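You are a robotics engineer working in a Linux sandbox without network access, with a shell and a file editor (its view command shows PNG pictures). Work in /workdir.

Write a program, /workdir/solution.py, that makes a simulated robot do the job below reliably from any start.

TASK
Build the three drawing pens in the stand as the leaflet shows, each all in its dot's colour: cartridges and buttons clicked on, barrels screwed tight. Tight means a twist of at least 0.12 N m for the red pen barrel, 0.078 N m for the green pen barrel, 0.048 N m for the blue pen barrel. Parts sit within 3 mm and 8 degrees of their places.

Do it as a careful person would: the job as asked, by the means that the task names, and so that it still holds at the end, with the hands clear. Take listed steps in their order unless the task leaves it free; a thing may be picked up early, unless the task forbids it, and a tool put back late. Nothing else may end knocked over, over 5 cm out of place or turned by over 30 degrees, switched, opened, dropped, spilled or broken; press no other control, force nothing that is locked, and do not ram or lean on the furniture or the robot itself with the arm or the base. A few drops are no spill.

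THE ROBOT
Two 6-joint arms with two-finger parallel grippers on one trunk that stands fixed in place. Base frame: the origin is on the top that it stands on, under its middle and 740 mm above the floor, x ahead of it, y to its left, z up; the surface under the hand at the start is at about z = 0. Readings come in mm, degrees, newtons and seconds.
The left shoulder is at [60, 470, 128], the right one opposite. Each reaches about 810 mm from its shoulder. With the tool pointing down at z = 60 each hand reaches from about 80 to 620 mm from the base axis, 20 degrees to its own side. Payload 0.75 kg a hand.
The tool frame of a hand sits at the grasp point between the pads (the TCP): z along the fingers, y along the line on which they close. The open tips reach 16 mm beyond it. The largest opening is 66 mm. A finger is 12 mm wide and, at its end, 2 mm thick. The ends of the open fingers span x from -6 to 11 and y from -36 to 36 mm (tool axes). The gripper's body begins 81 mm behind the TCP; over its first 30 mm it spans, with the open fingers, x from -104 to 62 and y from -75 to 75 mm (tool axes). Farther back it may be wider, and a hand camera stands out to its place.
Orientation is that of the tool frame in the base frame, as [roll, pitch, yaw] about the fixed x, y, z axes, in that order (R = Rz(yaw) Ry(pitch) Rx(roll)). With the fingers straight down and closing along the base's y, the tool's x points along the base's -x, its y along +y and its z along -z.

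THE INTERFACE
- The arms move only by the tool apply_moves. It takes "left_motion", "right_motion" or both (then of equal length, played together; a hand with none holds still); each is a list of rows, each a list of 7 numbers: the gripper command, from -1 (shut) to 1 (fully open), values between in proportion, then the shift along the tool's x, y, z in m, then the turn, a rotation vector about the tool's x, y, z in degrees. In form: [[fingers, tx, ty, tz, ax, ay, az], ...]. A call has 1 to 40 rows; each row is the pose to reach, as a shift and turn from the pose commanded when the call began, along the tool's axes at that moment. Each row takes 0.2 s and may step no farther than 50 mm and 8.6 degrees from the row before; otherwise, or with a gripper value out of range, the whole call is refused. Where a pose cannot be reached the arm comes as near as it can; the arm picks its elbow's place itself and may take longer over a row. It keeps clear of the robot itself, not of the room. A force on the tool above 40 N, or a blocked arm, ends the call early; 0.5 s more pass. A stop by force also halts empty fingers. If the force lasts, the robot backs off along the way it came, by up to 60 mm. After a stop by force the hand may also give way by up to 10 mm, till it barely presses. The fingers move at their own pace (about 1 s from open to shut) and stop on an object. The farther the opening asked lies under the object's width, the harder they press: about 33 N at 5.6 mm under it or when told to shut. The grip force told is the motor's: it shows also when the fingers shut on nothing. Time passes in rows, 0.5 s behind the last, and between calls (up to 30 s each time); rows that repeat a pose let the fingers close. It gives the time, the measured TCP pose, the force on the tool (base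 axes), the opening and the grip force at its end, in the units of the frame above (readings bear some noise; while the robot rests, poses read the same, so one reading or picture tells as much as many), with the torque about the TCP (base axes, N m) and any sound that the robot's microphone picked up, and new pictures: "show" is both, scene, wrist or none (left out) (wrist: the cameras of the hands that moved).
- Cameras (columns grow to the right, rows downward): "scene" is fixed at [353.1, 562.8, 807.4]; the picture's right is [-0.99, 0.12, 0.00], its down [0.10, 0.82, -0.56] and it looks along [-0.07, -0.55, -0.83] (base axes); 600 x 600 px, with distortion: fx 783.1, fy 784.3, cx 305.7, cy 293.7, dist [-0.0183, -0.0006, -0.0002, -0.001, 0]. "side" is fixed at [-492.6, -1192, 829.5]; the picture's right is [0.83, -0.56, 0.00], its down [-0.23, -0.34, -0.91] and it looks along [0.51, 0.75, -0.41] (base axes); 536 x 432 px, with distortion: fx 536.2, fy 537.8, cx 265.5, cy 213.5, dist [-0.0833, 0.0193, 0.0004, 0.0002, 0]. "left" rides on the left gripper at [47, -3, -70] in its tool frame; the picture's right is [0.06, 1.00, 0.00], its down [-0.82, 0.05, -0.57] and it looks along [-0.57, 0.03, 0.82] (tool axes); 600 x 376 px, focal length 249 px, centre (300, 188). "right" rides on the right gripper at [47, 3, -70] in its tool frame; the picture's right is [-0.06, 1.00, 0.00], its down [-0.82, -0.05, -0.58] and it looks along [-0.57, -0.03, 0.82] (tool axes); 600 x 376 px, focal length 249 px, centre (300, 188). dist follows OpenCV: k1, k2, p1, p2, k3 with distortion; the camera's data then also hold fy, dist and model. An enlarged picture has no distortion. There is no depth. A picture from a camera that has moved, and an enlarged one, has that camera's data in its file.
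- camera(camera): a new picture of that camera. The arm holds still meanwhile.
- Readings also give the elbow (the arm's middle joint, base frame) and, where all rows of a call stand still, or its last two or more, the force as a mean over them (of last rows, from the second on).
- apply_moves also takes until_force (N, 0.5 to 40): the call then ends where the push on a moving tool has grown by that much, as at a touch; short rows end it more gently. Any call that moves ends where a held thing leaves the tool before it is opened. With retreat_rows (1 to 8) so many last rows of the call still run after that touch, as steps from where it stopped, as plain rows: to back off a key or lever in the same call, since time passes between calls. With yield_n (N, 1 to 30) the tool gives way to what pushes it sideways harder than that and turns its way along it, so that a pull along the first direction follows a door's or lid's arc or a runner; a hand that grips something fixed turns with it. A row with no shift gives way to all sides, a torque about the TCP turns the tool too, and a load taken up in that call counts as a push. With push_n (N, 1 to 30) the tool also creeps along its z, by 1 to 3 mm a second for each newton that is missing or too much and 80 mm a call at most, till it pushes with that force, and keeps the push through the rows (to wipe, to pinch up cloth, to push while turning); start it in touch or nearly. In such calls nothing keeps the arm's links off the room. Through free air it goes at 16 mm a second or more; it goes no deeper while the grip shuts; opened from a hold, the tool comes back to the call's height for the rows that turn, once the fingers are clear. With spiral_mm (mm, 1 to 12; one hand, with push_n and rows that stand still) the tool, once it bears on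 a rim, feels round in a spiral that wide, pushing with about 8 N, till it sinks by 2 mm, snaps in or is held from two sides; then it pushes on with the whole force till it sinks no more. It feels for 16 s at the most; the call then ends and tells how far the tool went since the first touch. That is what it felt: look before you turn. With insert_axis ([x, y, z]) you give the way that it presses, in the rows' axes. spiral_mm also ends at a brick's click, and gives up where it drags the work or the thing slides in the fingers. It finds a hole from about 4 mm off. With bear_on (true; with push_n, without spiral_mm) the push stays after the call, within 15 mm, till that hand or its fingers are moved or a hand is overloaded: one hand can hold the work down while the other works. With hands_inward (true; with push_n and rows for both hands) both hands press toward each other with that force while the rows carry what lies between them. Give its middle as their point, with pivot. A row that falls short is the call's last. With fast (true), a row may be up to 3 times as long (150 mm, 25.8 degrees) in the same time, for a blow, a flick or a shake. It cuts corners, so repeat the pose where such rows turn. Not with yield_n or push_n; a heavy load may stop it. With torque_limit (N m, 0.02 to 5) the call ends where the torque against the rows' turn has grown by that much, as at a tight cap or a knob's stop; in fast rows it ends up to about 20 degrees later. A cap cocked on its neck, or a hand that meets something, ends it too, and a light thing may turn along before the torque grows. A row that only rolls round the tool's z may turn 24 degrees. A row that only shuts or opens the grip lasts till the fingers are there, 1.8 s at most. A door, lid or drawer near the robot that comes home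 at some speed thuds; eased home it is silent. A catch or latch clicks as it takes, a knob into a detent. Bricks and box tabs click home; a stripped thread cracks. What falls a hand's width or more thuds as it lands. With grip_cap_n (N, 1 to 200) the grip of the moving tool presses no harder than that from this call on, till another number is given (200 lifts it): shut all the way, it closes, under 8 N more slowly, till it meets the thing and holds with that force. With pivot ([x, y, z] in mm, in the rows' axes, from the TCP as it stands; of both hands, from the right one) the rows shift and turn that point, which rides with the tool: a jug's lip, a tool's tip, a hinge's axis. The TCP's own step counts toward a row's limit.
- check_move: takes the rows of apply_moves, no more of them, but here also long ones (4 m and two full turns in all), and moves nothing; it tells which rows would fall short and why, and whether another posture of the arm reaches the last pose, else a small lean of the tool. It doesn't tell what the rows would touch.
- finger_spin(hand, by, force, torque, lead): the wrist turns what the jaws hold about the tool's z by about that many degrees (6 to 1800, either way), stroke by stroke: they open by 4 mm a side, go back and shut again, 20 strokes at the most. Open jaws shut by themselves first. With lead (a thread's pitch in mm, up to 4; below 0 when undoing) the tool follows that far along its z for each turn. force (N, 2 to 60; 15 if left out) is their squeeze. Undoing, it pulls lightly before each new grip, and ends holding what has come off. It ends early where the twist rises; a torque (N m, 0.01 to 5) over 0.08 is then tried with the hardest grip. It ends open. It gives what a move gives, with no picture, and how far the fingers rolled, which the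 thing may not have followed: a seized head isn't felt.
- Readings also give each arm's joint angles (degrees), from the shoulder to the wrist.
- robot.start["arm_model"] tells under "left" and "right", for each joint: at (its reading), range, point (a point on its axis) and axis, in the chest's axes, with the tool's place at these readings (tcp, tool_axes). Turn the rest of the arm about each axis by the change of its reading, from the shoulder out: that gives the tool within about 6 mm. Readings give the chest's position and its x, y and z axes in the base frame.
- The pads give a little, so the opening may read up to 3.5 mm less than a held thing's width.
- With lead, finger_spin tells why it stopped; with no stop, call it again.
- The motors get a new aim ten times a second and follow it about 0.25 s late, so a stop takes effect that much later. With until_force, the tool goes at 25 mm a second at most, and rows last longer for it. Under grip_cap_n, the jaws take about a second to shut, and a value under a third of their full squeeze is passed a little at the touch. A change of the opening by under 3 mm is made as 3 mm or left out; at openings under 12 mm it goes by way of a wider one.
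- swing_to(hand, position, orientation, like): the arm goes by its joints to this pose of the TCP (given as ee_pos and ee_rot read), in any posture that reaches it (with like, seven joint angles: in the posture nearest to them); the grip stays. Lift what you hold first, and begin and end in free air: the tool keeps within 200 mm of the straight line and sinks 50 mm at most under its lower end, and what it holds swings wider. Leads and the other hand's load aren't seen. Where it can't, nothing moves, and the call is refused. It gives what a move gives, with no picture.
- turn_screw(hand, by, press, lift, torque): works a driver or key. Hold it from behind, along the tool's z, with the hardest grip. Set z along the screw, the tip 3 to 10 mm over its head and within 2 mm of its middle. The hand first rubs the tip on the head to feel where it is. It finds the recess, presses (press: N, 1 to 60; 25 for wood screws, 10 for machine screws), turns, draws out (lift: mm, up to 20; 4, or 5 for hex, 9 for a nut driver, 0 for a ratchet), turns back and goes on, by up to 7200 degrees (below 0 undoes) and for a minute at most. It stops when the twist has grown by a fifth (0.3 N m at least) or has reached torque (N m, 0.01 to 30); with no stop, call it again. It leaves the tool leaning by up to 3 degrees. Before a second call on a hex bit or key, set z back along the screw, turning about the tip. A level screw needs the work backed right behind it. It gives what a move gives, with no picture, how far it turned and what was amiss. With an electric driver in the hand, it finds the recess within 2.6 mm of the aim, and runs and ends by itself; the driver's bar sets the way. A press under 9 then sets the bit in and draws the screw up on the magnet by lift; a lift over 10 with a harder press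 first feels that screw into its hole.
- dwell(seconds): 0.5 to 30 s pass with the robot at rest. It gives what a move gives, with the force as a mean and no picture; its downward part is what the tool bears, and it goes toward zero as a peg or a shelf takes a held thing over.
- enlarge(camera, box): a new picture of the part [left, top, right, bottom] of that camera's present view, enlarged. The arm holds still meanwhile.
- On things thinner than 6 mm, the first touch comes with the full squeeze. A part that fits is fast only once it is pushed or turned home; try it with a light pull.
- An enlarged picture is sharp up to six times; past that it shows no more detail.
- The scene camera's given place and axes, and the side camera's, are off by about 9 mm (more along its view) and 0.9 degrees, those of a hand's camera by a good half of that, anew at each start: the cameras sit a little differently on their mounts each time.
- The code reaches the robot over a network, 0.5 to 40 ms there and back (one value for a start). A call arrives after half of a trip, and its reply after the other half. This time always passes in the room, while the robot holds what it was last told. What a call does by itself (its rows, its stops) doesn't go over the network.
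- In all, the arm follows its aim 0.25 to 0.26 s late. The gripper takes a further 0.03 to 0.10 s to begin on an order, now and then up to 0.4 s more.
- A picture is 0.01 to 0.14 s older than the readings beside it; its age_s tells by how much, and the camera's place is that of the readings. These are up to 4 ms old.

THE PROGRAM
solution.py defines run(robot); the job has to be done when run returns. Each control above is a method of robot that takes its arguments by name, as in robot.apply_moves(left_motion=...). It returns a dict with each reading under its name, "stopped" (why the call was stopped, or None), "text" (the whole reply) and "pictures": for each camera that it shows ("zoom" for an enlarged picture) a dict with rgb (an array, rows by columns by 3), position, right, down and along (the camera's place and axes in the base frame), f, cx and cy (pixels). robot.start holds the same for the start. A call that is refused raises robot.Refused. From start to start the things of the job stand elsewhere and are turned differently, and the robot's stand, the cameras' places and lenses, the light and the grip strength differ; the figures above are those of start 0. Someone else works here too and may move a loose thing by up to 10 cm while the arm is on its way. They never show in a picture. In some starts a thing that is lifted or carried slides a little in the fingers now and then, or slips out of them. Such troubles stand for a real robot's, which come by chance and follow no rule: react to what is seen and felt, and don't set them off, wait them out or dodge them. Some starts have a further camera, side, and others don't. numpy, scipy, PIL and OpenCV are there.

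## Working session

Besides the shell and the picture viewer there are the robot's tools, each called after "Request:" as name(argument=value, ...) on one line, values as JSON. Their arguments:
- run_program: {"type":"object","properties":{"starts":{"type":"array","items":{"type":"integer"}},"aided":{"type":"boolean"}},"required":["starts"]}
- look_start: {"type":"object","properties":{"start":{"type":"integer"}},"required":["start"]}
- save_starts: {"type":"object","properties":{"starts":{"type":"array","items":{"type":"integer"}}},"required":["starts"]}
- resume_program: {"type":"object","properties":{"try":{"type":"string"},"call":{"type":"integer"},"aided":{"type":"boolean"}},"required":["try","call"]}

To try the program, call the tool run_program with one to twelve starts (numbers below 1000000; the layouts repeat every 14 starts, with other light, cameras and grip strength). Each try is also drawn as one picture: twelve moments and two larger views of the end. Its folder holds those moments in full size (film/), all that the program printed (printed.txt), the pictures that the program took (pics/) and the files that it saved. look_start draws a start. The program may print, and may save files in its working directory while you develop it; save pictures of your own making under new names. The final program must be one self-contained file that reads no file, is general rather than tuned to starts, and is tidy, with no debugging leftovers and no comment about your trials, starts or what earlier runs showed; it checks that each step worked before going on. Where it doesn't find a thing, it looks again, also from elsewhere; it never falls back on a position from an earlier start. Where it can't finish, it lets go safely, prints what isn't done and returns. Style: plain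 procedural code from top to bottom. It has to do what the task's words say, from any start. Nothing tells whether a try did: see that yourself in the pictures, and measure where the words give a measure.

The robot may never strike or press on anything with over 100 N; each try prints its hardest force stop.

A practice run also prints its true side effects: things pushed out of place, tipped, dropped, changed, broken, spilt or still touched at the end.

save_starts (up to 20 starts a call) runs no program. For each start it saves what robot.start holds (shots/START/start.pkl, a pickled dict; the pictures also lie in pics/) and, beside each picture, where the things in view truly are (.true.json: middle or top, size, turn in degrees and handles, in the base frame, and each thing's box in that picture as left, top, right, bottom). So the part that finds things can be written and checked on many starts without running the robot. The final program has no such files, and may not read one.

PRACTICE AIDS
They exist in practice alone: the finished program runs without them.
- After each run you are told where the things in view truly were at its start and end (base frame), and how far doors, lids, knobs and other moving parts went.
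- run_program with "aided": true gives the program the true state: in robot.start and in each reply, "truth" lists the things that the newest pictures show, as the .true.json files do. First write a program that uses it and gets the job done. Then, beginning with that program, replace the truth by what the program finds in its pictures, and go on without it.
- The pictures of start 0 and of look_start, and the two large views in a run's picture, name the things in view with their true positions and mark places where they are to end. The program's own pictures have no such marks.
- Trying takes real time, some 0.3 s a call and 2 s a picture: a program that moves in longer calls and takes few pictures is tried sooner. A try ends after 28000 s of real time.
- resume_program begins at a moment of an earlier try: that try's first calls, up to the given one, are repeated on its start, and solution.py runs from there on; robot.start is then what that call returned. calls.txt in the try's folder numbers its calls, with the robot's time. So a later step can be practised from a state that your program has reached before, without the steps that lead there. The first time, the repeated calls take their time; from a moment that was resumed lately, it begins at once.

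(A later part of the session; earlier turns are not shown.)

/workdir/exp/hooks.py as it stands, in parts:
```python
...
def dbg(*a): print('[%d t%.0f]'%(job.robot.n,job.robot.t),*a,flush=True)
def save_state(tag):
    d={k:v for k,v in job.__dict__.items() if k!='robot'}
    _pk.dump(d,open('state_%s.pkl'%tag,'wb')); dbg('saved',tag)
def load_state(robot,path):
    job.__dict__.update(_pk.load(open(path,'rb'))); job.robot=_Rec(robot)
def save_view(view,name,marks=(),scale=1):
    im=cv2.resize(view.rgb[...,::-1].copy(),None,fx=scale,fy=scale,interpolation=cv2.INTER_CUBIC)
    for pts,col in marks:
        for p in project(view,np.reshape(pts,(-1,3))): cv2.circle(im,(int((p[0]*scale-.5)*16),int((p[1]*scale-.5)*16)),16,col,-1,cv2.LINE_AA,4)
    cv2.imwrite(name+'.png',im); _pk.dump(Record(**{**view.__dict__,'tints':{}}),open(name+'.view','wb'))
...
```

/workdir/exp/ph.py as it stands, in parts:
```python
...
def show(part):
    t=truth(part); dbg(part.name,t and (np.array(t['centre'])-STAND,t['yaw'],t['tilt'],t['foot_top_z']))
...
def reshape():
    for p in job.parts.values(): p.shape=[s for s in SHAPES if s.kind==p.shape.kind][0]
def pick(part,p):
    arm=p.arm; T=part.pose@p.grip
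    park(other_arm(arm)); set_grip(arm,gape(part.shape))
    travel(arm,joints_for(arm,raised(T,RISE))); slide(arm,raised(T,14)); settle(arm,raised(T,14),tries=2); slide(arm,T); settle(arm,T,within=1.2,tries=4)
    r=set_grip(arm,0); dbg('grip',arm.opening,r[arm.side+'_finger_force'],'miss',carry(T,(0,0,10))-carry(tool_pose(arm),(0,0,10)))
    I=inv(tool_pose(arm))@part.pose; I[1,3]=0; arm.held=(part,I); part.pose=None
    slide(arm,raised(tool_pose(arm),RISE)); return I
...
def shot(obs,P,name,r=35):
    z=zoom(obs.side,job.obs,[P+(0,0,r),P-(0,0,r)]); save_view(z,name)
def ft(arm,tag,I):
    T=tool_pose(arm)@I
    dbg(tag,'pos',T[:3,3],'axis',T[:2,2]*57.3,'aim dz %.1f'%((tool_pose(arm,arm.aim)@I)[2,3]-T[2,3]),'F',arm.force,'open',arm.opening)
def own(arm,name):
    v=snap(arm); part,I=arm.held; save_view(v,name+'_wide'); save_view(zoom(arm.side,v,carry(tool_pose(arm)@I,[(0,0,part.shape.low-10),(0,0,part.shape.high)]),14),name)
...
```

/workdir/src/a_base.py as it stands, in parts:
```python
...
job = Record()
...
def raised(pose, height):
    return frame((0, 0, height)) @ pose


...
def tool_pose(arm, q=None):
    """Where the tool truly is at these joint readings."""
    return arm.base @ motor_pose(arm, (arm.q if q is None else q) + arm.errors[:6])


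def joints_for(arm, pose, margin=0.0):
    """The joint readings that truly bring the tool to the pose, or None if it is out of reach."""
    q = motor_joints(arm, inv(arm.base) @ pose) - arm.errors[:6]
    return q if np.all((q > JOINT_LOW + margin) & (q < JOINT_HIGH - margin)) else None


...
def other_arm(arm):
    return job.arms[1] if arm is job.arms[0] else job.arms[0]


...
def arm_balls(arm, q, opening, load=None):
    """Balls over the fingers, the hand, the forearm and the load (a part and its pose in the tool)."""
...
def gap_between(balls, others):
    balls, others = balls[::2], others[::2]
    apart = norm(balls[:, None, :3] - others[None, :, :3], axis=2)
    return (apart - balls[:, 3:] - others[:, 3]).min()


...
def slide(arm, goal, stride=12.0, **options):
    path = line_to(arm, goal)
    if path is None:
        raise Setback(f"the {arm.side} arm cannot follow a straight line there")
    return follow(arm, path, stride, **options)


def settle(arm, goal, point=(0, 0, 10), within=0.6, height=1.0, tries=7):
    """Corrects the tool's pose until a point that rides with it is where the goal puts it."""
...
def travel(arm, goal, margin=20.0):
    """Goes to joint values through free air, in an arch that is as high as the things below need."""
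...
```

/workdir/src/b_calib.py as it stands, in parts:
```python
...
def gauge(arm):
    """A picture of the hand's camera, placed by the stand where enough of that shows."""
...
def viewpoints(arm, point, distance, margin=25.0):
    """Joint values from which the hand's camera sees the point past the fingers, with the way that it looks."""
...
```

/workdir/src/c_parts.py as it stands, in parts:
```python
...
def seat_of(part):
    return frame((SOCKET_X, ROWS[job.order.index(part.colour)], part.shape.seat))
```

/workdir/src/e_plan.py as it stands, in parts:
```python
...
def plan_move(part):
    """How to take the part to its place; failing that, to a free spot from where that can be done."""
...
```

```bash
cd /workdir && cat src/e_plan.py; cat exp/hooks.py exp/ph.py exp/e3.py build.sh lib.py off.py mont.py
```

```text
# ---------------------------------------------------------------- planning grips

RISE = 45.0


def hold(shape, tilt, height, on_floor):
    """The tool's pose in a part's frame; on a lying part the fingers end short of the floor."""
    slant = np.radians(tilt)
    depth = 6.0
    if on_floor:
        depth = min(depth, (shape.rest - 1.6 - 5.1 * abs(np.cos(slant))) / max(abs(np.sin(slant)), 0.01))
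    return frame((0, 0, height)) @ pitch(180 + tilt) @ frame((-PAD_X, 0, depth - FINGER_TIP[2]))


def gape(shape):
    return 2 * shape.radius + 9


def merit(arm, pose, shape, boxes, rise=RISE):
    """How well the hand can come straight down to the pose: up to 0 with room all round, or None."""
    q = joints_for(arm, pose, 1.0)
    above = None if q is None else joints_for(arm, raised(pose, rise), 1.0)
    if above is None or np.abs(above - q).max() > 45:
        return None
    balls = arm_balls(arm, q, gape(shape)) + (0, 0, 3, 0)
    balls[2 * len(FINGER_BALLS):, 3] += 4
    room = gaps(balls, boxes).min()
    if room < 1.2:
        return None
    spare = np.minimum(np.minimum(q, above) - JOINT_LOW, JOINT_HIGH - np.maximum(q, above)) * (1, 1, 0.4, 1, 0.6, 2)
    return -max(0.0, 3.6 - room) * 3 - max(0.0, 12 - spare.min()) / 4


def best_of(options):
    return max((option for option in options if option.merit is not None), key=lambda o: o.merit, default=None)


def ways_to_take(arm, part, pose, grip, boxes, rolls):
    """The best of the grip's turns about the part's axis."""
    options = []
    for roll in rolls:
        value = merit(arm, pose @ spin(roll) @ grip, part.shape, boxes)
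        slant = abs((pose @ spin(roll) @ grip)[2, 1]) if is_lying(pose) else 0.0
        options.append(Record(grip=spin(roll) @ grip, merit=None if value is None else value - 8 * slant))
    return best_of(options)


def level_rolls(pose, slants):
    """Turns about a lying part's axis that leave both fingers about level."""
    level = np.degrees(np.arctan2(pose[2, 1], pose[2, 0]))
    return [level + half + slant for half in (0, 180) for slant in slants]


def ways_to_build_in(part, on_floor, boxes):
    """Each arm and grip that can bring the part into its place, with the best of the turns it may have there."""
    shape, found = part.shape, []
    turns = range(30, 390, 60) if shape is NIB else range(0, 360, 10)
    for arm, tilt, height in itertools.product(job.arms, shape.tilts, shape.heights):
        grip = hold(shape, tilt, height, on_floor)
        seats = [seat_of(part) @ spin(turn) for turn in turns]
        best = best_of(Record(seat=seat, merit=merit(arm, seat @ grip, shape, boxes, shape.lead_in + 18))
                       for seat in seats)
        if best is not None:
            cost = abs(tilt) / 40 + (tilt < 0) + 0.3 * (height != shape.heights[0])
            found.append(Record(arm=arm, grip=grip, target=best.seat @ grip, merit=best.merit - cost))
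    return found


def plan_move(part):
    """How to take the part to its place; failing that, to a free spot from where that can be done."""
    shape, pose, boxes = part.shape, part.pose, obstacles([part])
    direct = []
    for way in ways_to_build_in(part, is_lying(pose), boxes):
        rolls = level_rolls(pose, (0,)) if is_lying(pose) else range(0, 360, 10)
        take = ways_to_take(way.arm, part, pose, way.grip, boxes, rolls)
        if take is not None:
            direct.append(Record(arm=way.arm, grip=take.grip, target=way.target, merit=way.merit + take.merit,
                                 final=True))
    best = best_of(direct)
    if best is not None and best.merit > -5:
        return best
    return plan_detour(part, boxes) or best


def plan_detour(part, boxes):
    shape, pose = part.shape, part.pose
    takes = []
    for arm, tilt, height in itertools.product(job.arms, range(-165, 180, 15), shape.spare_heights):
        grip = hold(shape, tilt, height, True)
        rolls = level_rolls(pose, (0, -10, 10, -20, 20)) if is_lying(pose) else range(0, 360, 20)
        take = ways_to_take(arm, part, pose, grip, boxes, rolls) if 30 < abs(tilt) < 150 else None
        if take is not None:
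            cost = abs(abs(tilt) - 90) / 30 + 0.5 * (height != shape.spare_heights[0])
            takes.append(Record(arm=arm, grip=take.grip, plain=grip, merit=take.merit - cost))
    takes.sort(key=lambda take: -take.merit)
    finals = sorted(ways_to_build_in(part, True, boxes), key=lambda way: -way.merit)[:4]
    spots = []
    for x, y, heading in itertools.product((-100, -125), range(-300, 301, 50), range(0, 360, 20)):
        spot = lying(shape, (x, y), heading)
        body = np.c_[carry(spot, np.outer(np.linspace(shape.low, shape.high, 5), (0, 0, 1))) + (0, 0, 14),
                     np.full(5, 20)]
        if gaps(body, boxes).min() > 0:
            again = best_of(Record(merit=take and take.merit + way.merit) for way in finals
                            for take in [ways_to_take(way.arm, part, spot, way.grip, boxes, (0, 180))])
            if again is not None:
                spots.append(Record(pose=spot, merit=again.merit - abs(y - seat_of(part)[1, 3]) / 300))
    spots.sort(key=lambda spot: -spot.merit)
    plans = []
    for take in takes[:12]:
        for spot in spots[:60]:
            if plans and take.merit + spot.merit < best_of(plans).merit:
                break
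            put = ways_to_take(take.arm, part, spot.pose, take.plain, boxes, (0, 180))
            if put is not None:
                plans.append(Record(arm=take.arm, grip=take.grip, target=spot.pose @ put.grip, final=False,
                                    merit=take.merit + spot.merit + put.merit))
    return best_of(plans)




# ======== development hooks
import pickle as _pk, time as _tm, traceback as _tb
np.set_printoptions(precision=2,suppress=True,linewidth=200)
class _Rec:
    def __init__(s,robot): s._r=robot; s.start=robot.start; s.Refused=robot.Refused; s.n=0; s.last=robot.start; s.t=0; s.log=[]
    def __getattr__(s,name):
        def f(**k):
            r=getattr(s._r,name)(**k); s.n+=1; s.t=r.get('time_s',s.t)
            if 'truth' in r: s.truth=r['truth']
            extra=[l for l in r['text'].split('\n') if not l.startswith(('left_','right_','chest','time_s','left joints','right joints')) and name!='enlarge']
            if extra or r['stopped']: print('   [%d t%.0f %s]'%(s.n,s.t,name),r['stopped'],extra)
            s.log.append((name,{a:b for a,b in k.items()},{a:b for a,b in r.items() if a not in('pictures','text')}))
            return r
        return f
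def dbg(*a): print('[%d t%.0f]'%(job.robot.n,job.robot.t),*a,flush=True)
def save_state(tag):
    d={k:v for k,v in job.__dict__.items() if k!='robot'}
    _pk.dump(d,open('state_%s.pkl'%tag,'wb')); dbg('saved',tag)
def load_state(robot,path):
    job.__dict__.update(_pk.load(open(path,'rb'))); job.robot=_Rec(robot)
def save_view(view,name,marks=(),scale=1):
    im=cv2.resize(view.rgb[...,::-1].copy(),None,fx=scale,fy=scale,interpolation=cv2.INTER_CUBIC)
    for pts,col in marks:
        for p in project(view,np.reshape(pts,(-1,3))): cv2.circle(im,(int((p[0]*scale-.5)*16),int((p[1]*scale-.5)*16)),16,col,-1,cv2.LINE_AA,4)
    cv2.imwrite(name+'.png',im); _pk.dump(Record(**{**view.__dict__,'tints':{}}),open(name+'.view','wb'))
def setup(robot):
    job.robot=_Rec(robot); job.parts={}; job.stand=np.eye(4)
    job.arms=[make_arm(s) for s in ('left','right')]
    for arm in job.arms[::-1]: follow(arm,[np.r_[arm.q[0],PARK[1:]],PARK])
    find_stand()
    for arm in job.arms:
        learn_arm(arm); dbg(arm.side,len(arm.sightings),arm.errors); park(arm)
NM={"nib unit":"nib unit","cartridge":"ink cartridge","barrel":"pen barrel","button":"end button"}
STAND=np.array([345,40,0.])
def truth(part):
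    for side in('scene','left','right'):
        r=job.robot._r.camera(camera=side); job.robot.n+=1
        for t in r['truth']:
            if t['name']==part.colour+' '+NM[part.shape.kind]: return t
def show(part):
    t=truth(part); dbg(part.name,t and (np.array(t['centre'])-STAND,t['yaw'],t['tilt'],t['foot_top_z']))
def pose_of(t,sh):
    C=np.array(t['centre'])-STAND
    if t['tilt']>45: return lying(sh,C,t['yaw']+180)
    C[2]=t['foot_top_z'][0]-sh.low; return frame(C)
def all_parts():
    r=job.robot._r.camera(camera='scene'); job.robot.n+=1; T={t['name']:t for t in r['truth']}
    for sh in SHAPES:
        for c in COLOURS: job.parts[c,sh.kind]=Record(shape=sh,colour=c,name=c+' '+sh.kind,pose=pose_of(T[c+' '+NM[sh.kind]],sh))
def reshape():
    for p in job.parts.values(): p.shape=[s for s in SHAPES if s.kind==p.shape.kind][0]
def pick(part,p):
    arm=p.arm; T=part.pose@p.grip
    park(other_arm(arm)); set_grip(arm,gape(part.shape))
    travel(arm,joints_for(arm,raised(T,RISE))); slide(arm,raised(T,14)); settle(arm,raised(T,14),tries=2); slide(arm,T); settle(arm,T,within=1.2,tries=4)
    r=set_grip(arm,0); dbg('grip',arm.opening,r[arm.side+'_finger_force'],'miss',carry(T,(0,0,10))-carry(tool_pose(arm),(0,0,10)))
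    I=inv(tool_pose(arm))@part.pose; I[1,3]=0; arm.held=(part,I); part.pose=None
    slide(arm,raised(tool_pose(arm),RISE)); return I
def release(arm):
    part,I=arm.held; part.pose=tool_pose(arm)@I; arm.held=None; set_grip(arm,gape(part.shape)); 
def observe(obs,arm,P):
    mine=arm_balls(arm,arm.q,arm.opening); T=tool_pose(arm)
    opts=[(q,w) for d in (200,240) for q,w in viewpoints(obs,P,d,15) if gap_between(arm_balls(obs,q,obs.grip),mine)>45]
    q,w=max(opts,key=lambda o:-abs(o[1][2]+0.45)+abs(o[1]@T[:3,1]))
    travel(obs,q); job.obs=gauge(obs); return job.obs
def shot(obs,P,name,r=35):
    z=zoom(obs.side,job.obs,[P+(0,0,r),P-(0,0,r)]); save_view(z,name)
def ft(arm,tag,I):
    T=tool_pose(arm)@I
    dbg(tag,'pos',T[:3,3],'axis',T[:2,2]*57.3,'aim dz %.1f'%((tool_pose(arm,arm.aim)@I)[2,3]-T[2,3]),'F',arm.force,'open',arm.opening)
def own(arm,name):
    v=snap(arm); part,I=arm.held; save_view(v,name+'_wide'); save_view(zoom(arm.side,v,carry(tool_pose(arm)@I,[(0,0,part.shape.low-10),(0,0,part.shape.high)]),14),name)
KP=np.array([57,290,300,57,125,10.4])
def roll(arm,by,step=20,rest=0,dq=0,**o):
    n=int(np.ceil(abs(by)/step)); return send(arm,[arm.aim+(np.eye(6)[5]*by+dq)*(i+1)/n for i in range(n)],rest,**o)
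def jz(arm,q,point):
    z=lambda q:carry(tool_pose(arm,q),point)[2]
    return np.array([(z(q+0.01*e)-z(q)) for e in np.eye(6)])/np.radians(0.01)/1000
def press(arm,q,point,F): return np.degrees(-F*jz(arm,q,point)/KP)
def push(arm,part,S,I,forces):
    pt=I[:3,3]; corr=np.zeros(6)
    for F in forces:
        now=tool_pose(arm)@I; G=S.copy(); G[2,3]=now[2,3]-1; q=joints_for(arm,G@inv(I),-5)
        down=-np.sign(jz(arm,q,pt))*slack(q)*(0,1,1,0,0,0)
        r=send(arm,list(np.linspace(arm.aim,q+down+press(arm,q,pt,F),3)[1:])); ft(arm,'F%d'%F,I); dbg('   dq',arm.q-joints_for(arm,raised(G,(tool_pose(arm)@I)[2,3]-G[2,3])@inv(I),-5))
        if 'snap' in r['text'] or r['stopped']: break
    send(arm,list(np.linspace(arm.aim,arm.q,3)[1:]))
def build(part,forces=()):
    p=plan_move(part); arm=p.arm
    if not p.final:
        I=pick(part,p)
        travel(arm,joints_for(arm,raised(p.target,RISE))); slide(arm,raised(p.target,8)); slide(arm,p.target); settle(arm,p.target,within=3,tries=3); release(arm); slide(arm,raised(p.target,RISE))
        part.pose=pose_of(truth(part),NIB); p=plan_move(part); arm=p.arm
    I=pick(part,p); S=p.target@inv(p.grip); sh=part.shape; dbg(part.name,arm.side,joints_for(arm,p.target))
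    travel(arm,joints_for(arm,raised(p.target,sh.lead_in+18))); gauge(arm)
    H=raised(S@inv(I),sh.lead_in+7); slide(arm,H); settle(arm,H,I[:3,3],height=3); ft(arm,'hover',I); show(part); t=truth(part); D=np.array(t['centre'])-STAND-carry(tool_pose(arm)@I,(0,0,(sh.low+sh.high)/2)); dbg('corr',D); I=inv(tool_pose(arm))@frame(D*0.7)@tool_pose(arm)@I; H=raised(S@inv(I),sh.lead_in+7); settle(arm,H,I[:3,3],height=3); ft(arm,'hover',I); show(part); own(arm,'hover_'+part.name)
    if sh is NIB: H=raised(S@inv(I),12); slide(arm,H); settle(arm,H,I[:3,3]); ft(arm,'hover',I)
    slide(arm,raised(S@inv(I),3),touching=True); ft(arm,'in',I); show(part)
    push(arm,part,S,I,forces); show(part)
    release(arm); slide(arm,tool_pose(arm)@frame((0,0,-45))); show(part); part.pose=seat_of(part)
def run(robot):
    load_state(robot,'/workdir/runs/007_start9/state_cal.pkl'); job.parts={}
    L,R=job.arms; arm=R; out=[]
    q0=np.array([ 57.04,28,71.02,27.41,38.66,141.65]); travel(arm,q0); follow(arm,[q0])
    P=lambda q: motor_pose(arm,q)[:3,3]
    for j,delta,inc in ((0,0.8,0.025),(2,1.6,0.04),(4,2.0,0.06),(3,2.5,0.1)):
        J=(P(q0+0.1*np.eye(6)[j])-P(q0))/0.1
        for mode in ('one','slow'):
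            a0=arm.q.copy(); send(arm,[a0]); p0=P(arm.q); res=[]; oth=[]
            for k in range(8):
                e=np.eye(6)[j]; tgt=a0+e*(slack(q0)[j]+inc*k)
                back=tgt-delta*e
                send(arm,[back,back]+([tgt] if mode=='one' else list(np.linspace(back,tgt,6)[1:])))
                d=P(arm.q)-p0; res.append(d@unit(J)-inc*k*norm(J)); oth.append(norm(d-(d@unit(J))*unit(J)))
            dbg('J%d'%(j+1),mode,'mm/step %.2f'%(inc*norm(J)),np.array(res),'other',np.array(oth))
    a0=arm.q.copy(); sg=np.array([1,1,-1,1,1,1.]); 
    for mode in ('one','slow'):
        res=[]
        for k in range(8):
            tgt=a0+sg*slack(q0); back=tgt-sg*np.array([0.8,2.2,1.6,2,2,2])
            send(arm,[back,back]+([tgt] if mode=='one' else list(np.linspace(back,tgt,6)[1:]))); res.append(P(arm.q)-P(a0))
        dbg('all',mode); print(np.array(res).T)
#!/bin/bash
cd /workdir; if [ -z "$1" ]; then cat src/*.py > solution.py; else cat src/*.py exp/hooks.py "$@" > solution.py; fi; python3 -m py_compile solution.py
import pickle, numpy as np, types, glob, sys
np.set_printoptions(precision=2,suppress=True,linewidth=200)
for _f in sorted(glob.glob('/workdir/src/*.py')): exec(open(_f).read())
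exec(open('/workdir/lib.py').read())
import json,time
NM={"nib unit":"nib unit","cartridge":"ink cartridge","barrel":"pen barrel","button":"end button"}
def load_layout(s):
    st=pickle.load(open(f'/workdir/shots/{s}/start.pkl','rb')); job.robot=types.SimpleNamespace(start=st)
    T={t['name']:t for f in glob.glob(f'/workdir/shots/{s}/pics/*.true.json') for t in json.load(open(f))['things']}
    S=np.array([295 if s in(1,5,13) else 345,90 if s==8 else 40,0.]); job.stand=frame(S); job.parts={}; job.order=COLOURS
    job.arms=[make_arm(x) for x in('left','right')]
    for a in job.arms: apply_errors(a,np.zeros(18))
    for sh in SHAPES:
        for c in COLOURS:
            t=T.get(c+' '+NM[sh.kind]); P=None
            if t:
                C=np.array(t['centre'])-S
                if t['tilt']>45: P=frame(C,(0,0,t['yaw']+180))@pitch(180-t['tilt'] if t['tilt']!=90 else 90)@frame((0,0,-(sh.low+sh.high)/2)); P[2,3]+=-0.5*(sh is NIB)
                else: P=frame((C[0],C[1],t['foot_top_z'][0]))
            job.parts[c,sh.kind]=Record(shape=sh,colour=c,name=c+' '+sh.kind,pose=P,truth=t)
import sys,glob
from PIL import Image,ImageDraw
def mont(files,out,cols=3,w=600,h=None,label=True):
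    ims=[Image.open(f).convert('RGB') for f in files]
    if h is None: h=max(int(i.size[1]*w/i.size[0]) for i in ims)
    rows=(len(ims)+cols-1)//cols
    M=Image.new('RGB',(cols*w,rows*h))
    for k,(i,f) in enumerate(zip(ims,files)):
        s=min(w/i.size[0],h/i.size[1])
        i=i.resize((int(i.size[0]*s),int(i.size[1]*s)),Image.LANCZOS)
        if label: ImageDraw.Draw(i).text((3,3),f.split('/')[-1],fill=(255,255,0))
        M.paste(i,((k%cols)*w,(k//cols)*h))
    M.save(out)
if __name__=='__main__':
    mont(sys.argv[4:],sys.argv[1],int(sys.argv[2]),int(sys.argv[3]))
```

View /workdir/start0/pics/000_scene.png

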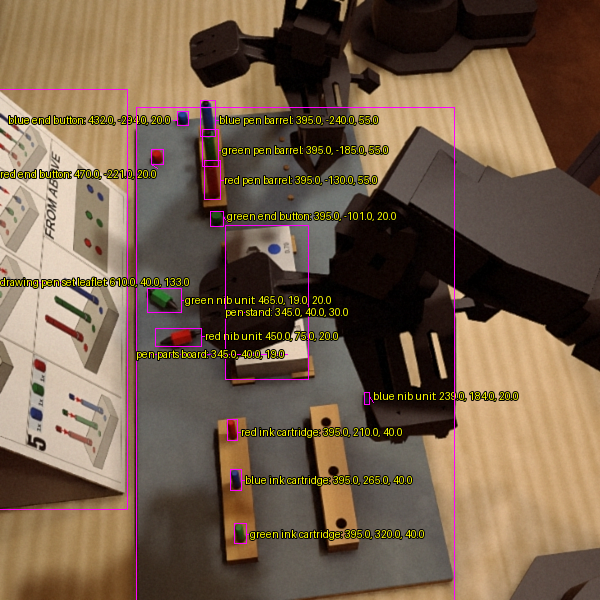

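```bash
cd /workdir && ls runs/020_start9 runs/019_start9 runs/018_start9 runs/017_start9; cat runs/020_start9/printed.txt | head -40; ls shots/9 shots/9/pics; ls v | head -100
```

```text
runs/017_start9:
calls.txt
film
film.png
hover_red button.png
hover_red button.view
hover_red button_wide.png
hover_red button_wide.view
pics
printed.txt
solution.py

runs/018_start9:
calls.txt
film
film.png
kp.pkl
printed.txt
solution.py

runs/019_start9:
calls.txt
film
film.png
hover_blue barrel.png
hover_blue barrel.view
hover_blue barrel_wide.png
hover_blue barrel_wide.view
hover_blue cartridge.png
hover_blue cartridge.view
hover_blue cartridge_wide.png
hover_blue cartridge_wide.view
hover_blue nib unit.png
hover_blue nib unit.view
hover_blue nib unit_wide.png
hover_blue nib unit_wide.view
hover_red button.png
hover_red button.view
hover_red button_wide.png
hover_red button_wide.view
pics
printed.txt
solution.py
state_last.pkl

runs/020_start9:
calls.txt
film
film.png
printed.txt
solution.py
[11 t195] J1 one mm/step 0.27 [ 0.62  0.19  0.53  2.04  1.38 -0.15  2.31  0.41] other [0.32 1.64 1.34 1.1  1.72 1.8  1.25 0.42]
[20 t211] J1 slow mm/step 0.27 [ 0.32  1.21 -0.49  0.31 -0.59  0.07  1.14  1.23] other [1.61 2.25 2.26 1.82 1.95 1.9  1.79 2.72]
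[29 t220] J3 one mm/step 0.33 [-5.01 -3.43 -2.95  0.22 -0.74 -4.56 -1.21 -1.52] other [1.7  2.05 1.53 1.52 1.54 2.14 1.64 3.25]
[38 t236] J3 slow mm/step 0.33 [-1.03 -1.05 -0.32 -0.15 -0.34 -1.25 -2.83 -2.28] other [0.29 0.43 1.73 2.05 2.39 1.37 0.14 0.22]
[47 t246] J5 one mm/step 0.21 [-2.05 -2.01 -2.32  0.09 -1.24 -1.9  -2.54 -0.86] other [1.72 1.58 2.47 0.71 1.45 1.87 1.95 1.94]
[56 t262] J5 slow mm/step 0.21 [-0.39 -1.54 -2.41 -1.23 -1.05  1.35 -0.12 -0.76] other [1.35 1.3  0.82 1.9  1.7  1.04 1.04 0.58]
[65 t272] J4 one mm/step 0.22 [2.51 1.78 2.32 1.96 2.3  0.44 0.35 1.36] other [0.97 0.9  1.42 1.48 1.78 0.37 1.71 1.38]
[74 t288] J4 slow mm/step 0.22 [3.59 2.66 3.35 1.57 0.34 1.92 3.04 3.61] other [3.71 3.62 3.49 2.59 2.38 1.52 4.09 5.09]
[82 t298] all one
[[ 0.1 -1.  -2.1  1.9  0.1 -1.1  0.3  0.3]
 [ 0.7  1.1  3.7  2.   1.8  2.9  0.5  2.8]
 [-0.9 -3.2 -1.1 -2.   0.  -1.2 -0.8 -2.3]]
[90 t313] all slow
[[-0.2  0.3  0.4  1.5  0.   0.3 -1.2  0.3]
 [ 2.4  2.1  2.   1.1  1.3  2.4  2.9  2.4]
 [-1.1 -1.5  0.  -0.5 -0.9  0.5  1.  -2.6]]
shots/9:
pics
start.pkl

shots/9/pics:
000_left.json
000_left.png
000_left.true.json
000_right.json
000_right.png
000_right.true.json
000_scene.json
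000_scene.png
000_scene.true.json
000_side.json
000_side.png
000_side.true.json
a.png
b.png
f_9_10.png
f_9_11.png
f_9_2.png
f_9_4.png
f_9_5.png
f_9_7.png
f_9_8.png
scenes0.png
scenes1.png
scenes2.png
```

```bash
cd /workdir && cat runs/017_start9/printed.txt | head -40; cat runs/019_start9/printed.txt | tail -70 | cut -c1-220; ls runs/017_start9/pics runs/019_start9/pics | head -80
```

```text
[11 t514] grip 13.2 33.1 miss [-0.97 -0.09 -0.36]
[12 t515] red button right [ 57.04  31.46  71.02  27.41  38.66 141.65]
[22 t529] hover pos [ 11.18  61.85 138.66] axis [ 0.08 -0.14] aim dz 7.5 F [10.5 14.2  1.9] open 13.2
[23 t529] red button (array([ 11.,  62., 147.]), 77.0, 0, [139.0, 154.0])
[26 t531] in pos [  9.89  61.49 138.4 ] axis [-0.02 -0.33] aim dz 4.6 F [10.1 13.9  0.8] open 13.2
[27 t531] red button (array([ 10.,  61., 147.]), 77.0, 0, [139.0, 154.0])
[28 t532] F4 pos [  8.51  60.31 138.36] axis [-0.24  0.02] aim dz -26.7 F [-3.  -5.7 12. ] open 13.2
[28 t532]    dq [ 0.07  0.02 -0.03 -0.38 -0.21  0.27]
[29 t533] F8 pos [  8.14  59.07 138.21] axis [-0.92  0.73] aim dz -38.6 F [-0.2  0.2 16.9] open 13.2
[29 t533]    dq [ 0.21 -0.08 -0.15 -1.54  0.25  0.48]
[30 t534] F12 pos [  7.73  57.63 138.15] axis [-1.33  1.39] aim dz -50.4 F [ 2.   6.  23.3] open 13.2
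[30 t534]    dq [ 0.33 -0.21 -0.22 -2.58  0.73  0.91]
[31 t535] F16 pos [  7.89  56.31 137.68] axis [-1.85  1.96] aim dz -61.4 F [ 3.6  8.3 28.1] open 13.2
[31 t535]    dq [ 0.29 -0.22 -0.44 -3.09  1.35  0.46]
[32 t536] F20 pos [  7.76  51.16 131.96] axis [-2.63  3.93] aim dz -67.5 F [-1.5 -1.2 29. ] open 13.2
[32 t536]    dq [ 0.37 -0.49 -0.87 -5.68  3.23  1.51]
   [33 t537 apply_moves] stopped in row 2 (right hand): the force on the tool passed its limit at 40 N (the readings are from after the stop); the commanded pose is now the measured one ['stops so far: 1, the hardest at 40 N', 'stopped in row 2 (right hand): the force on the tool passed its limit at 40 N (the readings are from after the stop); the commanded pose is now the measured one']
[33 t537] F24 pos [  7.3   52.97 131.96] axis [-2.97  3.55] aim dz 0.0 F [-0.1  0.5 -0.1] open 13.0
[33 t537]    dq [ 0.54 -0.46 -0.71 -5.59  2.54  1.33]
   [34 t538 apply_moves] stopped in row 2 (right hand): the force on the tool passed its limit at 50 N (the readings are from after the stop); the commanded pose is now the measured one ['stops so far: 2, the hardest at 50 N', 'stopped in row 2 (right hand): the force on the tool passed its limit at 50 N (the readings are from after the stop); the commanded pose is now the measured one']
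[34 t538] F28 pos [  6.89  50.45 131.71] axis [-3.47  4.08] aim dz 0.0 F [-0.4 -0.9  1.2] open 13.0
[34 t538]    dq [ 0.57 -0.82 -0.31 -6.24  2.75  1.2 ]
Traceback (most recent call last):
  File "solution.py", line 902, in run
    build(job.parts['red','button'],range(4,40,4))
    ~~~~~^^^^^^^^^^^^^^^^^^^^^^^^^^^^^^^^^^^^^^^^^
  File "solution.py", line 897, in build
    push(arm,part,S,I,forces); show(part)
    ~~~~^^^^^^^^^^^^^^^^^^^^^
  File "solution.py", line 883, in push
    r=send(arm,list(np.linspace(arm.aim,q+down+press(arm,q,pt,F),3)[1:])); ft(arm,'F%d'%F,I); dbg('   dq',arm.q-joints_for(arm,raised(G,(tool_pose(arm)@I)[2,3]-G[2,3])@inv(I),-5))
  File "solution.py", line 253, in send
    reply = job.robot.apply_moves(**{arm.side + "_motion": rows}, **options)
  File "solution.py", line 806, in f
    r=getattr(s._r,name)(**k); s.n+=1; s.t=r.get('time_s',s.t)
[29 t532]    dq [-0.    0.49 -0.55  0.18 -0.54  0.49]
[30 t533] F15 pos [  9.66  63.08 139.05] axis [ 0.16 -0.59] aim dz -47.3 F [ 4.7  5.6 21.8] open 13.2
[30 t533]    dq [ 0.04  0.46 -0.5   0.25 -0.53  0.39]
[31 t534] F18 pos [  8.49  62.82 137.97] axis [ 0.43 -0.34] aim dz -52.5 F [-2.  -3.2 22.4] open 13.2
[31 t534]    dq [ 0.07  0.47 -0.68  0.13 -0.02  0.63]
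[32 t534] F21 pos [  8.49  62.82 137.97] axis [ 0.43 -0.34] aim dz -59.9 F [ 0.6  0.3 26.3] open 13.2
[32 t534]    dq [ 0.07  0.47 -0.68  0.13 -0.02  0.63]
[33 t535] F24 pos [  8.3   63.04 137.6 ] axis [ 0.41 -0.44] aim dz -65.9 F [ 4.7  7.8 31.9] open 13.2
[33 t535]    dq [ 0.12  0.43 -0.55  0.15 -0.24  0.69]
[34 t536] F27 pos [  6.86  62.68 136.84] axis [ 0.54 -0.16] aim dz -71.7 F [ 2.   0.6 32. ] open 13.2
[34 t536]    dq [ 0.2   0.38 -0.61 -0.06  0.17  0.89]
[36 t537] red button (array([  8.,  65., 147.]), 77.0, 10, [139.0, 156.0])
   [37 t539 apply_moves] None ['heard: thud']
[39 t540] red button (array([35., 70., 55.]), -14.0, 90, [45.0, 65.0])
[51 t566] grip 15.8 33.3 miss [ 0.96 -0.5   0.04]
[69 t605] grip 15.8 32.8 miss [0.12 0.82 0.43]
[70 t606] blue nib unit right [ 72.4   47.85  58.11 -42.61  88.35 -70.45]
[74 t618] hover pos [  7.52 -59.86  72.89] axis [0.33 0.1 ] aim dz 9.1 F [ 5.7 20.  -2.3] open 15.8
[75 t618] blue nib unit (array([  7., -60.,  80.]), -30.0, 0, [52.0, 107.0])
[76 t618] corr [-0.56 -0.15 -0.39]
[82 t622] hover pos [  7.85 -60.41  75.09] axis [-0.01  0.12] aim dz 12.1 F [-1.1  0.3 -4.7] open 15.8
[83 t622] blue nib unit (array([  8., -60.,  82.]), -30.0, 0, [55.0, 110.0])
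[93 t629] hover pos [  8.13 -58.76  49.06] axis [0.13 0.06] aim dz -5.1 F [ -5.4 -17.   -0.4] open 15.8
[94 t630] in pos [  8.25 -59.04  46.6 ] axis [-0.76  0.06] aim dz -16.1 F [ 0.2  8.7 11.2] open 15.8
[95 t630] blue nib unit (array([  8., -59.,  54.]), -30.0, 1, [26.0, 81.0])
[96 t631] F2 pos [  7.5  -60.48  39.75] axis [-0.08  0.26] aim dz -8.8 F [ 0.1 -1.9  2.2] open 15.8
[96 t631]    dq [ 0.1  -0.19  0.46 -0.21 -0.18 -0.12]
[98 t632] blue nib unit (array([  8., -60.,  47.]), -30.0, 0, [19.0, 74.0])
[101 t634] blue nib unit (array([  8., -60.,  47.]), -30.0, 0, [19.0, 74.0])
[113 t656] grip 7.0 33.3 miss [ 0.06 -0.09 -0.79]
[114 t657] blue cartridge left [ -56.32   37.15   58.92   -9.01   71.38 -136.92]
[124 t668] hover pos [  8.8  -61.03  81.07] axis [-0.21  0.03] aim dz 12.7 F [ 1.5 -3.1 -4.1] open 7.0
[125 t668] blue cartridge (array([  9., -61., 105.]), -10.0, 0, [81.0, 129.0])
[126 t668] corr [0.29 0.02 0.93]
[131 t672] hover pos [  8.   -59.45  79.64] axis [ 0.07 -0.02] aim dz 8.0 F [ 12.1 -17.2   0.9] open 7.0
[132 t672] blue cartridge (array([  8., -59., 103.]), -10.0, 0, [79.0, 127.0])
[135 t673] in pos [  8.11 -60.7   70.69] axis [0.18 0.68] aim dz -12.7 F [ 7.4 -8.4 11.9] open 7.0
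[136 t673] blue cartridge (array([  8., -60.,  94.]), -10.0, 1, [70.0, 118.0])
[137 t674] F3 pos [  8.13 -60.22  70.18] axis [0.16 0.58] aim dz -17.4 F [ 6.1 -7.4 12.3] open 7.0
[137 t674]    dq [ 0.19 -0.35  0.74 -0.52 -0.75  0.22]
   [138 t675 apply_moves] None ['heard: snap']
[138 t675] F6 pos [  7.94 -59.06  67.43] axis [0.02 0.19] aim dz -19.7 F [-1.9  2.2 10.1] open 7.0
[138 t675]    dq [ 0.1  -0.38  0.7  -0.15 -0.46  0.1 ]
[140 t676] blue cartridge (array([  8., -59.,  91.]), -10.0, 1, [67.0, 115.0])
[143 t678] blue cartridge (array([  8., -60.,  91.]), -10.0, 0, [67.0, 115.0])
[153 t696] grip 13.2 33.5 miss [-0.99 -0.21 -1.46]
[154 t698] blue barrel right [  61.74   32.53   64.89  -12.55   76.7  -115.95]
[158 t709] hover pos [  8.15 -59.7  120.19] axis [0.05 0.28] aim dz 7.0 F [10.1 17.3  2.2] open 13.2
[159 t709] blue barrel (array([  8., -60., 160.]), 90.0, 0, [121.0, 199.0])
[160 t709] corr [-0.18 -0.49  0.81]
[160 t709] hover pos [  8.02 -60.05 120.76] axis [0.05 0.28] aim dz 7.0 F [10.1 17.3  2.2] open 13.2
[161 t709] blue barrel (array([  8., -60., 160.]), 90.0, 0, [121.0, 200.0])
[164 t711] in pos [  8.84 -60.93  64.91] axis [-0.41  0.16] aim dz -11.8 F [0.5 1.3 3.5] open 13.2
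[165 t711] blue barrel (array([  8., -60., 104.]), 89.0, 1, [65.0, 143.0])
[167 t712] blue barrel (array([  8., -60., 104.]), 90.0, 0, [65.0, 143.0])
[170 t715] blue barrel (array([  8., -60., 104.]), 90.0, 0, [65.0, 143.0])
[177 t724] grip 13.0 32.8 t 724.2 [  7.61 -60.83 124.78]
[180 t734] q6 -0.7 lag 0.31 Mz 0.04 tcp [  6.91 -60.22 124.  ] 13.0 [  7. -61. 103.] -59.0 1 slip 300
[182 t740] q6 149.3 lag 0.38 Mz 0.0 tcp [  7.1  -59.31 123.51] 13.0 [  7. -59. 103.] 152.0 1 slip 301
[185 t742] blue barrel (array([  8., -60., 103.]), 152.0, 0, [64.0, 142.0])
[189 t749] grip 13.2 32.4 t 748.7 [  8.71 -60.53 123.06]
[192 t759] q6 -0.7 lag 0.33 Mz -0.01 tcp [  7.21 -61.03 122.35] 13.2 [  7. -60. 102.] 2.0 0 slip 1
[194 t765] q6 149.2 lag 0.37 Mz 0.0 tcp [  7.31 -59.62 121.55] 13.2 [  7. -60. 102.] -148.0 0 slip 1
[197 t767] blue barrel (array([  8., -60., 102.]), -149.0, 0, [63.0, 141.0])
[201 t774] grip 13.0 32.8 t 773.9 [  6.1  -59.63 126.17]
[204 t784] q6 -1.2 lag 0.46 Mz 0.03 tcp [  5.81 -60.93 126.89] 12.9 [  6. -61. 102.] 59.0 2 slip 58
[206 t790] q6 148.9 lag 0.34 Mz 0.05 tcp [  5.41 -60.73 128.49] 12.9 [  6. -60. 104.] -93.0 1 slip 56
[209 t793] blue barrel (array([  7., -60., 101.]), -93.0, 0, [62.0, 140.0])
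[213 t799] grip 13.0 32.8 t 799.1 [  7.41 -60.72 125.78]
[214 t800] saved last
runs/017_start9/pics:
385_scene.json
385_scene.png
400_right.json
400_right.png
409_scene.json
409_scene.png
410_right.json
410_right.png
411_zoom.json
411_zoom.png
413_scene.json
413_scene.png

runs/019_start9/pics:
386_scene.json
386_scene.png
401_right.json
401_right.png
406_scene.json
406_scene.png
407_scene.json
407_scene.png
408_scene.json
408_scene.png
409_right.json
409_right.png
410_zoom.json
410_zoom.png
412_scene.json
412_scene.png
423_scene.json
423_scene.png
426_scene.json
426_scene.png
446_scene.json
446_scene.png
462_right.json
462_right.png
464_scene.json
464_scene.png
465_scene.json
465_scene.png
472_scene.json
472_scene.png
473_right.json
473_right.png
474_zoom.json
474_zoom.png
484_scene.json
484_scene.png
487_scene.json
487_scene.png
490_scene.json
490_scene.png
505_left.json
505_left.png
515_scene.json
515_scene.png
516_scene.json
516_scene.png
522_scene.json
522_scene.png
523_left.json
523_left.png
524_zoom.json
524_zoom.png
526_scene.json
526_scene.png
530_scene.json
530_scene.png
533_scene.json
533_scene.png
546_right.json
546_right.png
549_scene.json
549_scene.png
550_scene.json
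550_scene.png
551_scene.json
```

```bash
cd /workdir && tail -22 runs/017_start9/solution.py; tail -25 runs/019_start9/solution.py
```

```text
    slide(arm,raised(S@inv(I),3),touching=True); ft(arm,'in',I); show(part)
    push(arm,part,S,I,forces); show(part)
    release(arm); slide(arm,tool_pose(arm)@frame((0,0,-45))); show(part); part.pose=seat_of(part)
def run(robot):
    load_state(robot,'/workdir/runs/016_start9/state_screwed.pkl'); reshape()
    L,R=job.arms; slide(L,raised(tool_pose(L),60)); job.parts['red','barrel'].pose=seat_of(job.parts['red','barrel'])
    build(job.parts['red','button'],range(4,40,4))
    build(job.parts['blue','nib unit'],(2,))
    build(job.parts['blue','cartridge'],range(4,40,4))
    part=job.parts['blue','barrel']; build(part)
    arm=R; park(L)
    az=bearing(seat_of(part)[:3,3]-carry(arm.base,arm.shoulder))
    T=frame(seat_of(part)[:3,3]+(0,0,66),(0,0,az))@pitch(180)@spin(-150)@frame((-1,0,0))
    set_grip(arm,26); travel(arm,joints_for(arm,raised(T,50))); gauge(arm)
    for k in range(4):
        roll(arm,-152-arm.q[5]); slide(arm,raised(T,8)); slide(arm,T)
        arm.grip=0; r=send(arm,[arm.aim],rest=1); dbg('grip',arm.opening,r['right_finger_force'],'t',r['time_s'],tool_pose(arm)[:3,3])
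        send(arm,[arm.aim+press(arm,arm.q,(0,0,0),3)])
        if k==3: save_state('last'); break
        for by in [150,150]:
            r=roll(arm,by,step=6,torque_limit=0.05); t=truth(part); dbg('q6 %.1f lag %.2f'%(arm.q[5],arm.aim[5]-arm.q[5]),'Mz',r['right_moment'][2],'tcp',tool_pose(arm)[:3,3],arm.opening,np.array(t['centre'])-STAND,t['yaw'],t['tilt'],'slip %.0f'%((arm.q[5]+t['yaw'])%360))
        follow(arm,[arm.q]); set_grip(arm,26); show(part)
    travel(arm,joints_for(arm,raised(p.target,sh.lead_in+18))); gauge(arm)
    H=raised(S@inv(I),sh.lead_in+7); slide(arm,H); settle(arm,H,I[:3,3],height=3); ft(arm,'hover',I); show(part); t=truth(part); D=np.array(t['centre'])-STAND-carry(tool_pose(arm)@I,(0,0,(sh.low+sh.high)/2)); dbg('corr',D); I=inv(tool_pose(arm))@frame(D*0.7)@tool_pose(arm)@I; H=raised(S@inv(I),sh.lead_in+7); settle(arm,H,I[:3,3],height=3); ft(arm,'hover',I); show(part); own(arm,'hover_'+part.name)
    if sh is NIB: H=raised(S@inv(I),12); slide(arm,H); settle(arm,H,I[:3,3]); ft(arm,'hover',I)
    slide(arm,raised(S@inv(I),3),touching=True); ft(arm,'in',I); show(part)
    push(arm,part,S,I,forces); show(part)
    release(arm); slide(arm,tool_pose(arm)@frame((0,0,-45))); show(part); part.pose=seat_of(part)
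def run(robot):
    load_state(robot,'/workdir/runs/016_start9/state_screwed.pkl'); reshape()
    L,R=job.arms; slide(L,raised(tool_pose(L),60)); job.parts['red','barrel'].pose=seat_of(job.parts['red','barrel'])
    build(job.parts['red','button'],range(3,28,3))
    build(job.parts['blue','nib unit'],(2,))
    build(job.parts['blue','cartridge'],range(3,28,3))
    part=job.parts['blue','barrel']; build(part)
    arm=R; park(L)
    az=bearing(seat_of(part)[:3,3]-carry(arm.base,arm.shoulder))
    T=frame(seat_of(part)[:3,3]+(0,0,66),(0,0,az))@pitch(180)@spin(-150)@frame((-1,0,0))
    set_grip(arm,26); travel(arm,joints_for(arm,raised(T,50))); gauge(arm)
    for k in range(4):
        roll(arm,-152-arm.q[5]); slide(arm,raised(T,8)); slide(arm,T)
        arm.grip=0; r=send(arm,[arm.aim],rest=1); dbg('grip',arm.opening,r['right_finger_force'],'t',r['time_s'],tool_pose(arm)[:3,3])
        send(arm,[arm.aim+press(arm,arm.q,(0,0,0),3)])
        if k==3: save_state('last'); break
        for by in [150,150]:
            r=roll(arm,by,step=6,torque_limit=0.05); t=truth(part); dbg('q6 %.1f lag %.2f'%(arm.q[5],arm.aim[5]-arm.q[5]),'Mz',r['right_moment'][2],'tcp',tool_pose(arm)[:3,3],arm.opening,np.array(t['centre'])-STAND,t['yaw'],t['tilt'],'slip %.0f'%((arm.q[5]+t['yaw'])%360))
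        follow(arm,[arm.q]); set_grip(arm,26); show(part)
```

```bash
cd /workdir && cat > exp/e4.py <<'EOF'
def run(robot):
    load_state(robot,'/workdir/runs/016_start9/state_screwed.pkl'); reshape()
    L,R=job.arms; slide(L,raised(tool_pose(L),60)); job.parts['red','barrel'].pose=seat_of(job.parts['red','barrel'])
    part=job.parts['red','button']; p=plan_move(part); arm=p.arm; obs=other_arm(arm)
    I=pick(part,p); S=p.target@inv(p.grip); sh=part.shape; dbg(part.name,arm.side,joints_for(arm,p.target))
    travel(arm,joints_for(arm,raised(p.target,sh.lead_in+18))); gauge(arm)
    H=raised(S@inv(I),sh.lead_in+7); slide(arm,H); settle(arm,H,I[:3,3],height=3); ft(arm,'hover',I); show(part); show(job.parts['red','barrel'])
    own(arm,'own')
    P=S[:3,3]+(0,0,8)
    mine=arm_balls(arm,arm.q,arm.opening); T=tool_pose(arm)
    opts=[(q,w) for d in (130,160,200,240) for q,w in viewpoints(obs,P,d,15) if gap_between(arm_balls(obs,q,obs.grip),mine)>35]
    dbg(len(opts),[np.round(w,2) for q,w in sorted(opts,key=lambda o:-o[1][2])[:5]])
    q,w=max(opts,key=lambda o:o[1][2]); travel(obs,q); job.obs=gauge(obs); save_view(job.obs,'obs_wide'); shot(obs,P,'obs',14)
    job.I=I; job.S=S
    save_state('btn')
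EOF
./build.sh exp/ph.py exp/e4.py
```

```text
(no output)
```

Request:
resume_program(try="runs/016_start9", call=339, aided=true)

```text
start 9: the program ran to its end; ended at 534 s after 25 calls; force stops 0; side effects: dp button red is still touched; picture: runs/021_start9/film.png
truly, at the start (base frame, mm): red nib unit middle [472.0, 93.0, 20.0], turned -20.0 degrees; green nib unit middle [410.0, 145.0, 20.0], turned -59.0 degrees; blue nib unit middle [256.0, 78.0, 20.0], turned 162.0 degrees; red ink cartridge middle [395.0, 210.0, 40.0], turned -90.0 degrees; red pen barrel middle [395.0, -130.0, 55.0], turned -90.0 degrees; red end button middle [385.0, -296.0, 20.0], turned 77.0 degrees; green ink cartridge middle [395.0, 320.0, 40.0], turned -90.0 degrees; green pen barrel middle [395.0, -185.0, 55.0], turned -90.0 degrees; green end button middle [284.0, -101.0, 20.0], turned 83.0 degrees; blue ink cartridge middle [395.0, 265.0, 40.0], turned -90.0 degrees; blue pen barrel middle [395.0, -240.0, 55.0], turned -90.0 degrees; blue end button middle [257.0, -228.0, 20.0], turned 161.0 degrees
truly, at the end (base frame, mm): red nib unit middle [353.0, 100.0, 47.0], turned -151.0 degrees; green nib unit middle [410.0, 145.0, 20.0], turned -59.0 degrees; blue nib unit middle [256.0, 78.0, 20.0], turned 162.0 degrees; red pen barrel middle [353.0, 100.0, 100.0], turned 170.0 degrees; red end button middle [353.0, 100.0, 153.0], turned 77.0 degrees; green ink cartridge middle [395.0, 320.0, 40.0], turned -90.0 degrees; green pen barrel middle [395.0, -185.0, 55.0], turned -90.0 degrees; green end button middle [284.0, -101.0, 20.0], turned 83.0 degrees; blue ink cartridge middle [395.0, 265.0, 40.0], turned -90.0 degrees; blue pen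 barrel middle [395.0, -240.0, 55.0], turned -90.0 degrees; blue end button middle [257.0, -228.0, 20.0], turned 161.0 degrees; pen stand middle [345.0, 40.0, 30.0], turned -90.0 degrees; pen parts board middle [345.0, 40.0, 19.0], turned -90.0 degrees; drawing pen set leaflet middle [614.0, 9.0, 133.0], turned -89.0 degrees
[10 t513] grip 13.2 32.9 miss [0.09 0.54 0.44]
[11 t514] red button right [ 57.04  31.46  71.02  27.41  38.66 141.65]
[18 t526] hover pos [  8.37  60.07 143.97] axis [-0.17  0.19] aim dz 8.5 F [ 7.6 12.5 -1. ] open 13.2
[19 t526] red button (array([  8.,  60., 152.]), 77.0, 0, [144.0, 159.0])
[20 t526] red barrel (array([  8.,  60., 100.]), 170.0, 0, [61.0, 139.0])
[22 t527] 416 [array([ 0.06, -0.96, -0.26]), array([ 0.93, -0.27, -0.26]), array([-0.5 , -0.83, -0.26]), array([ 0.06, -0.96, -0.26]), array([ 0.93, -0.27, -0.26])]
[25 t534] saved btn
```

```bash
cd /workdir && python3 mont.py v/a.png 2 700 runs/021_start9/obs.png runs/021_start9/obs_wide.png runs/021_start9/own.png runs/021_start9/own_wide.png; tail -3 runs/021_start9/calls.txt
```

```text
362 532.7 s apply_moves
363 533.5 s apply_moves
364 533.6 s enlarge
```

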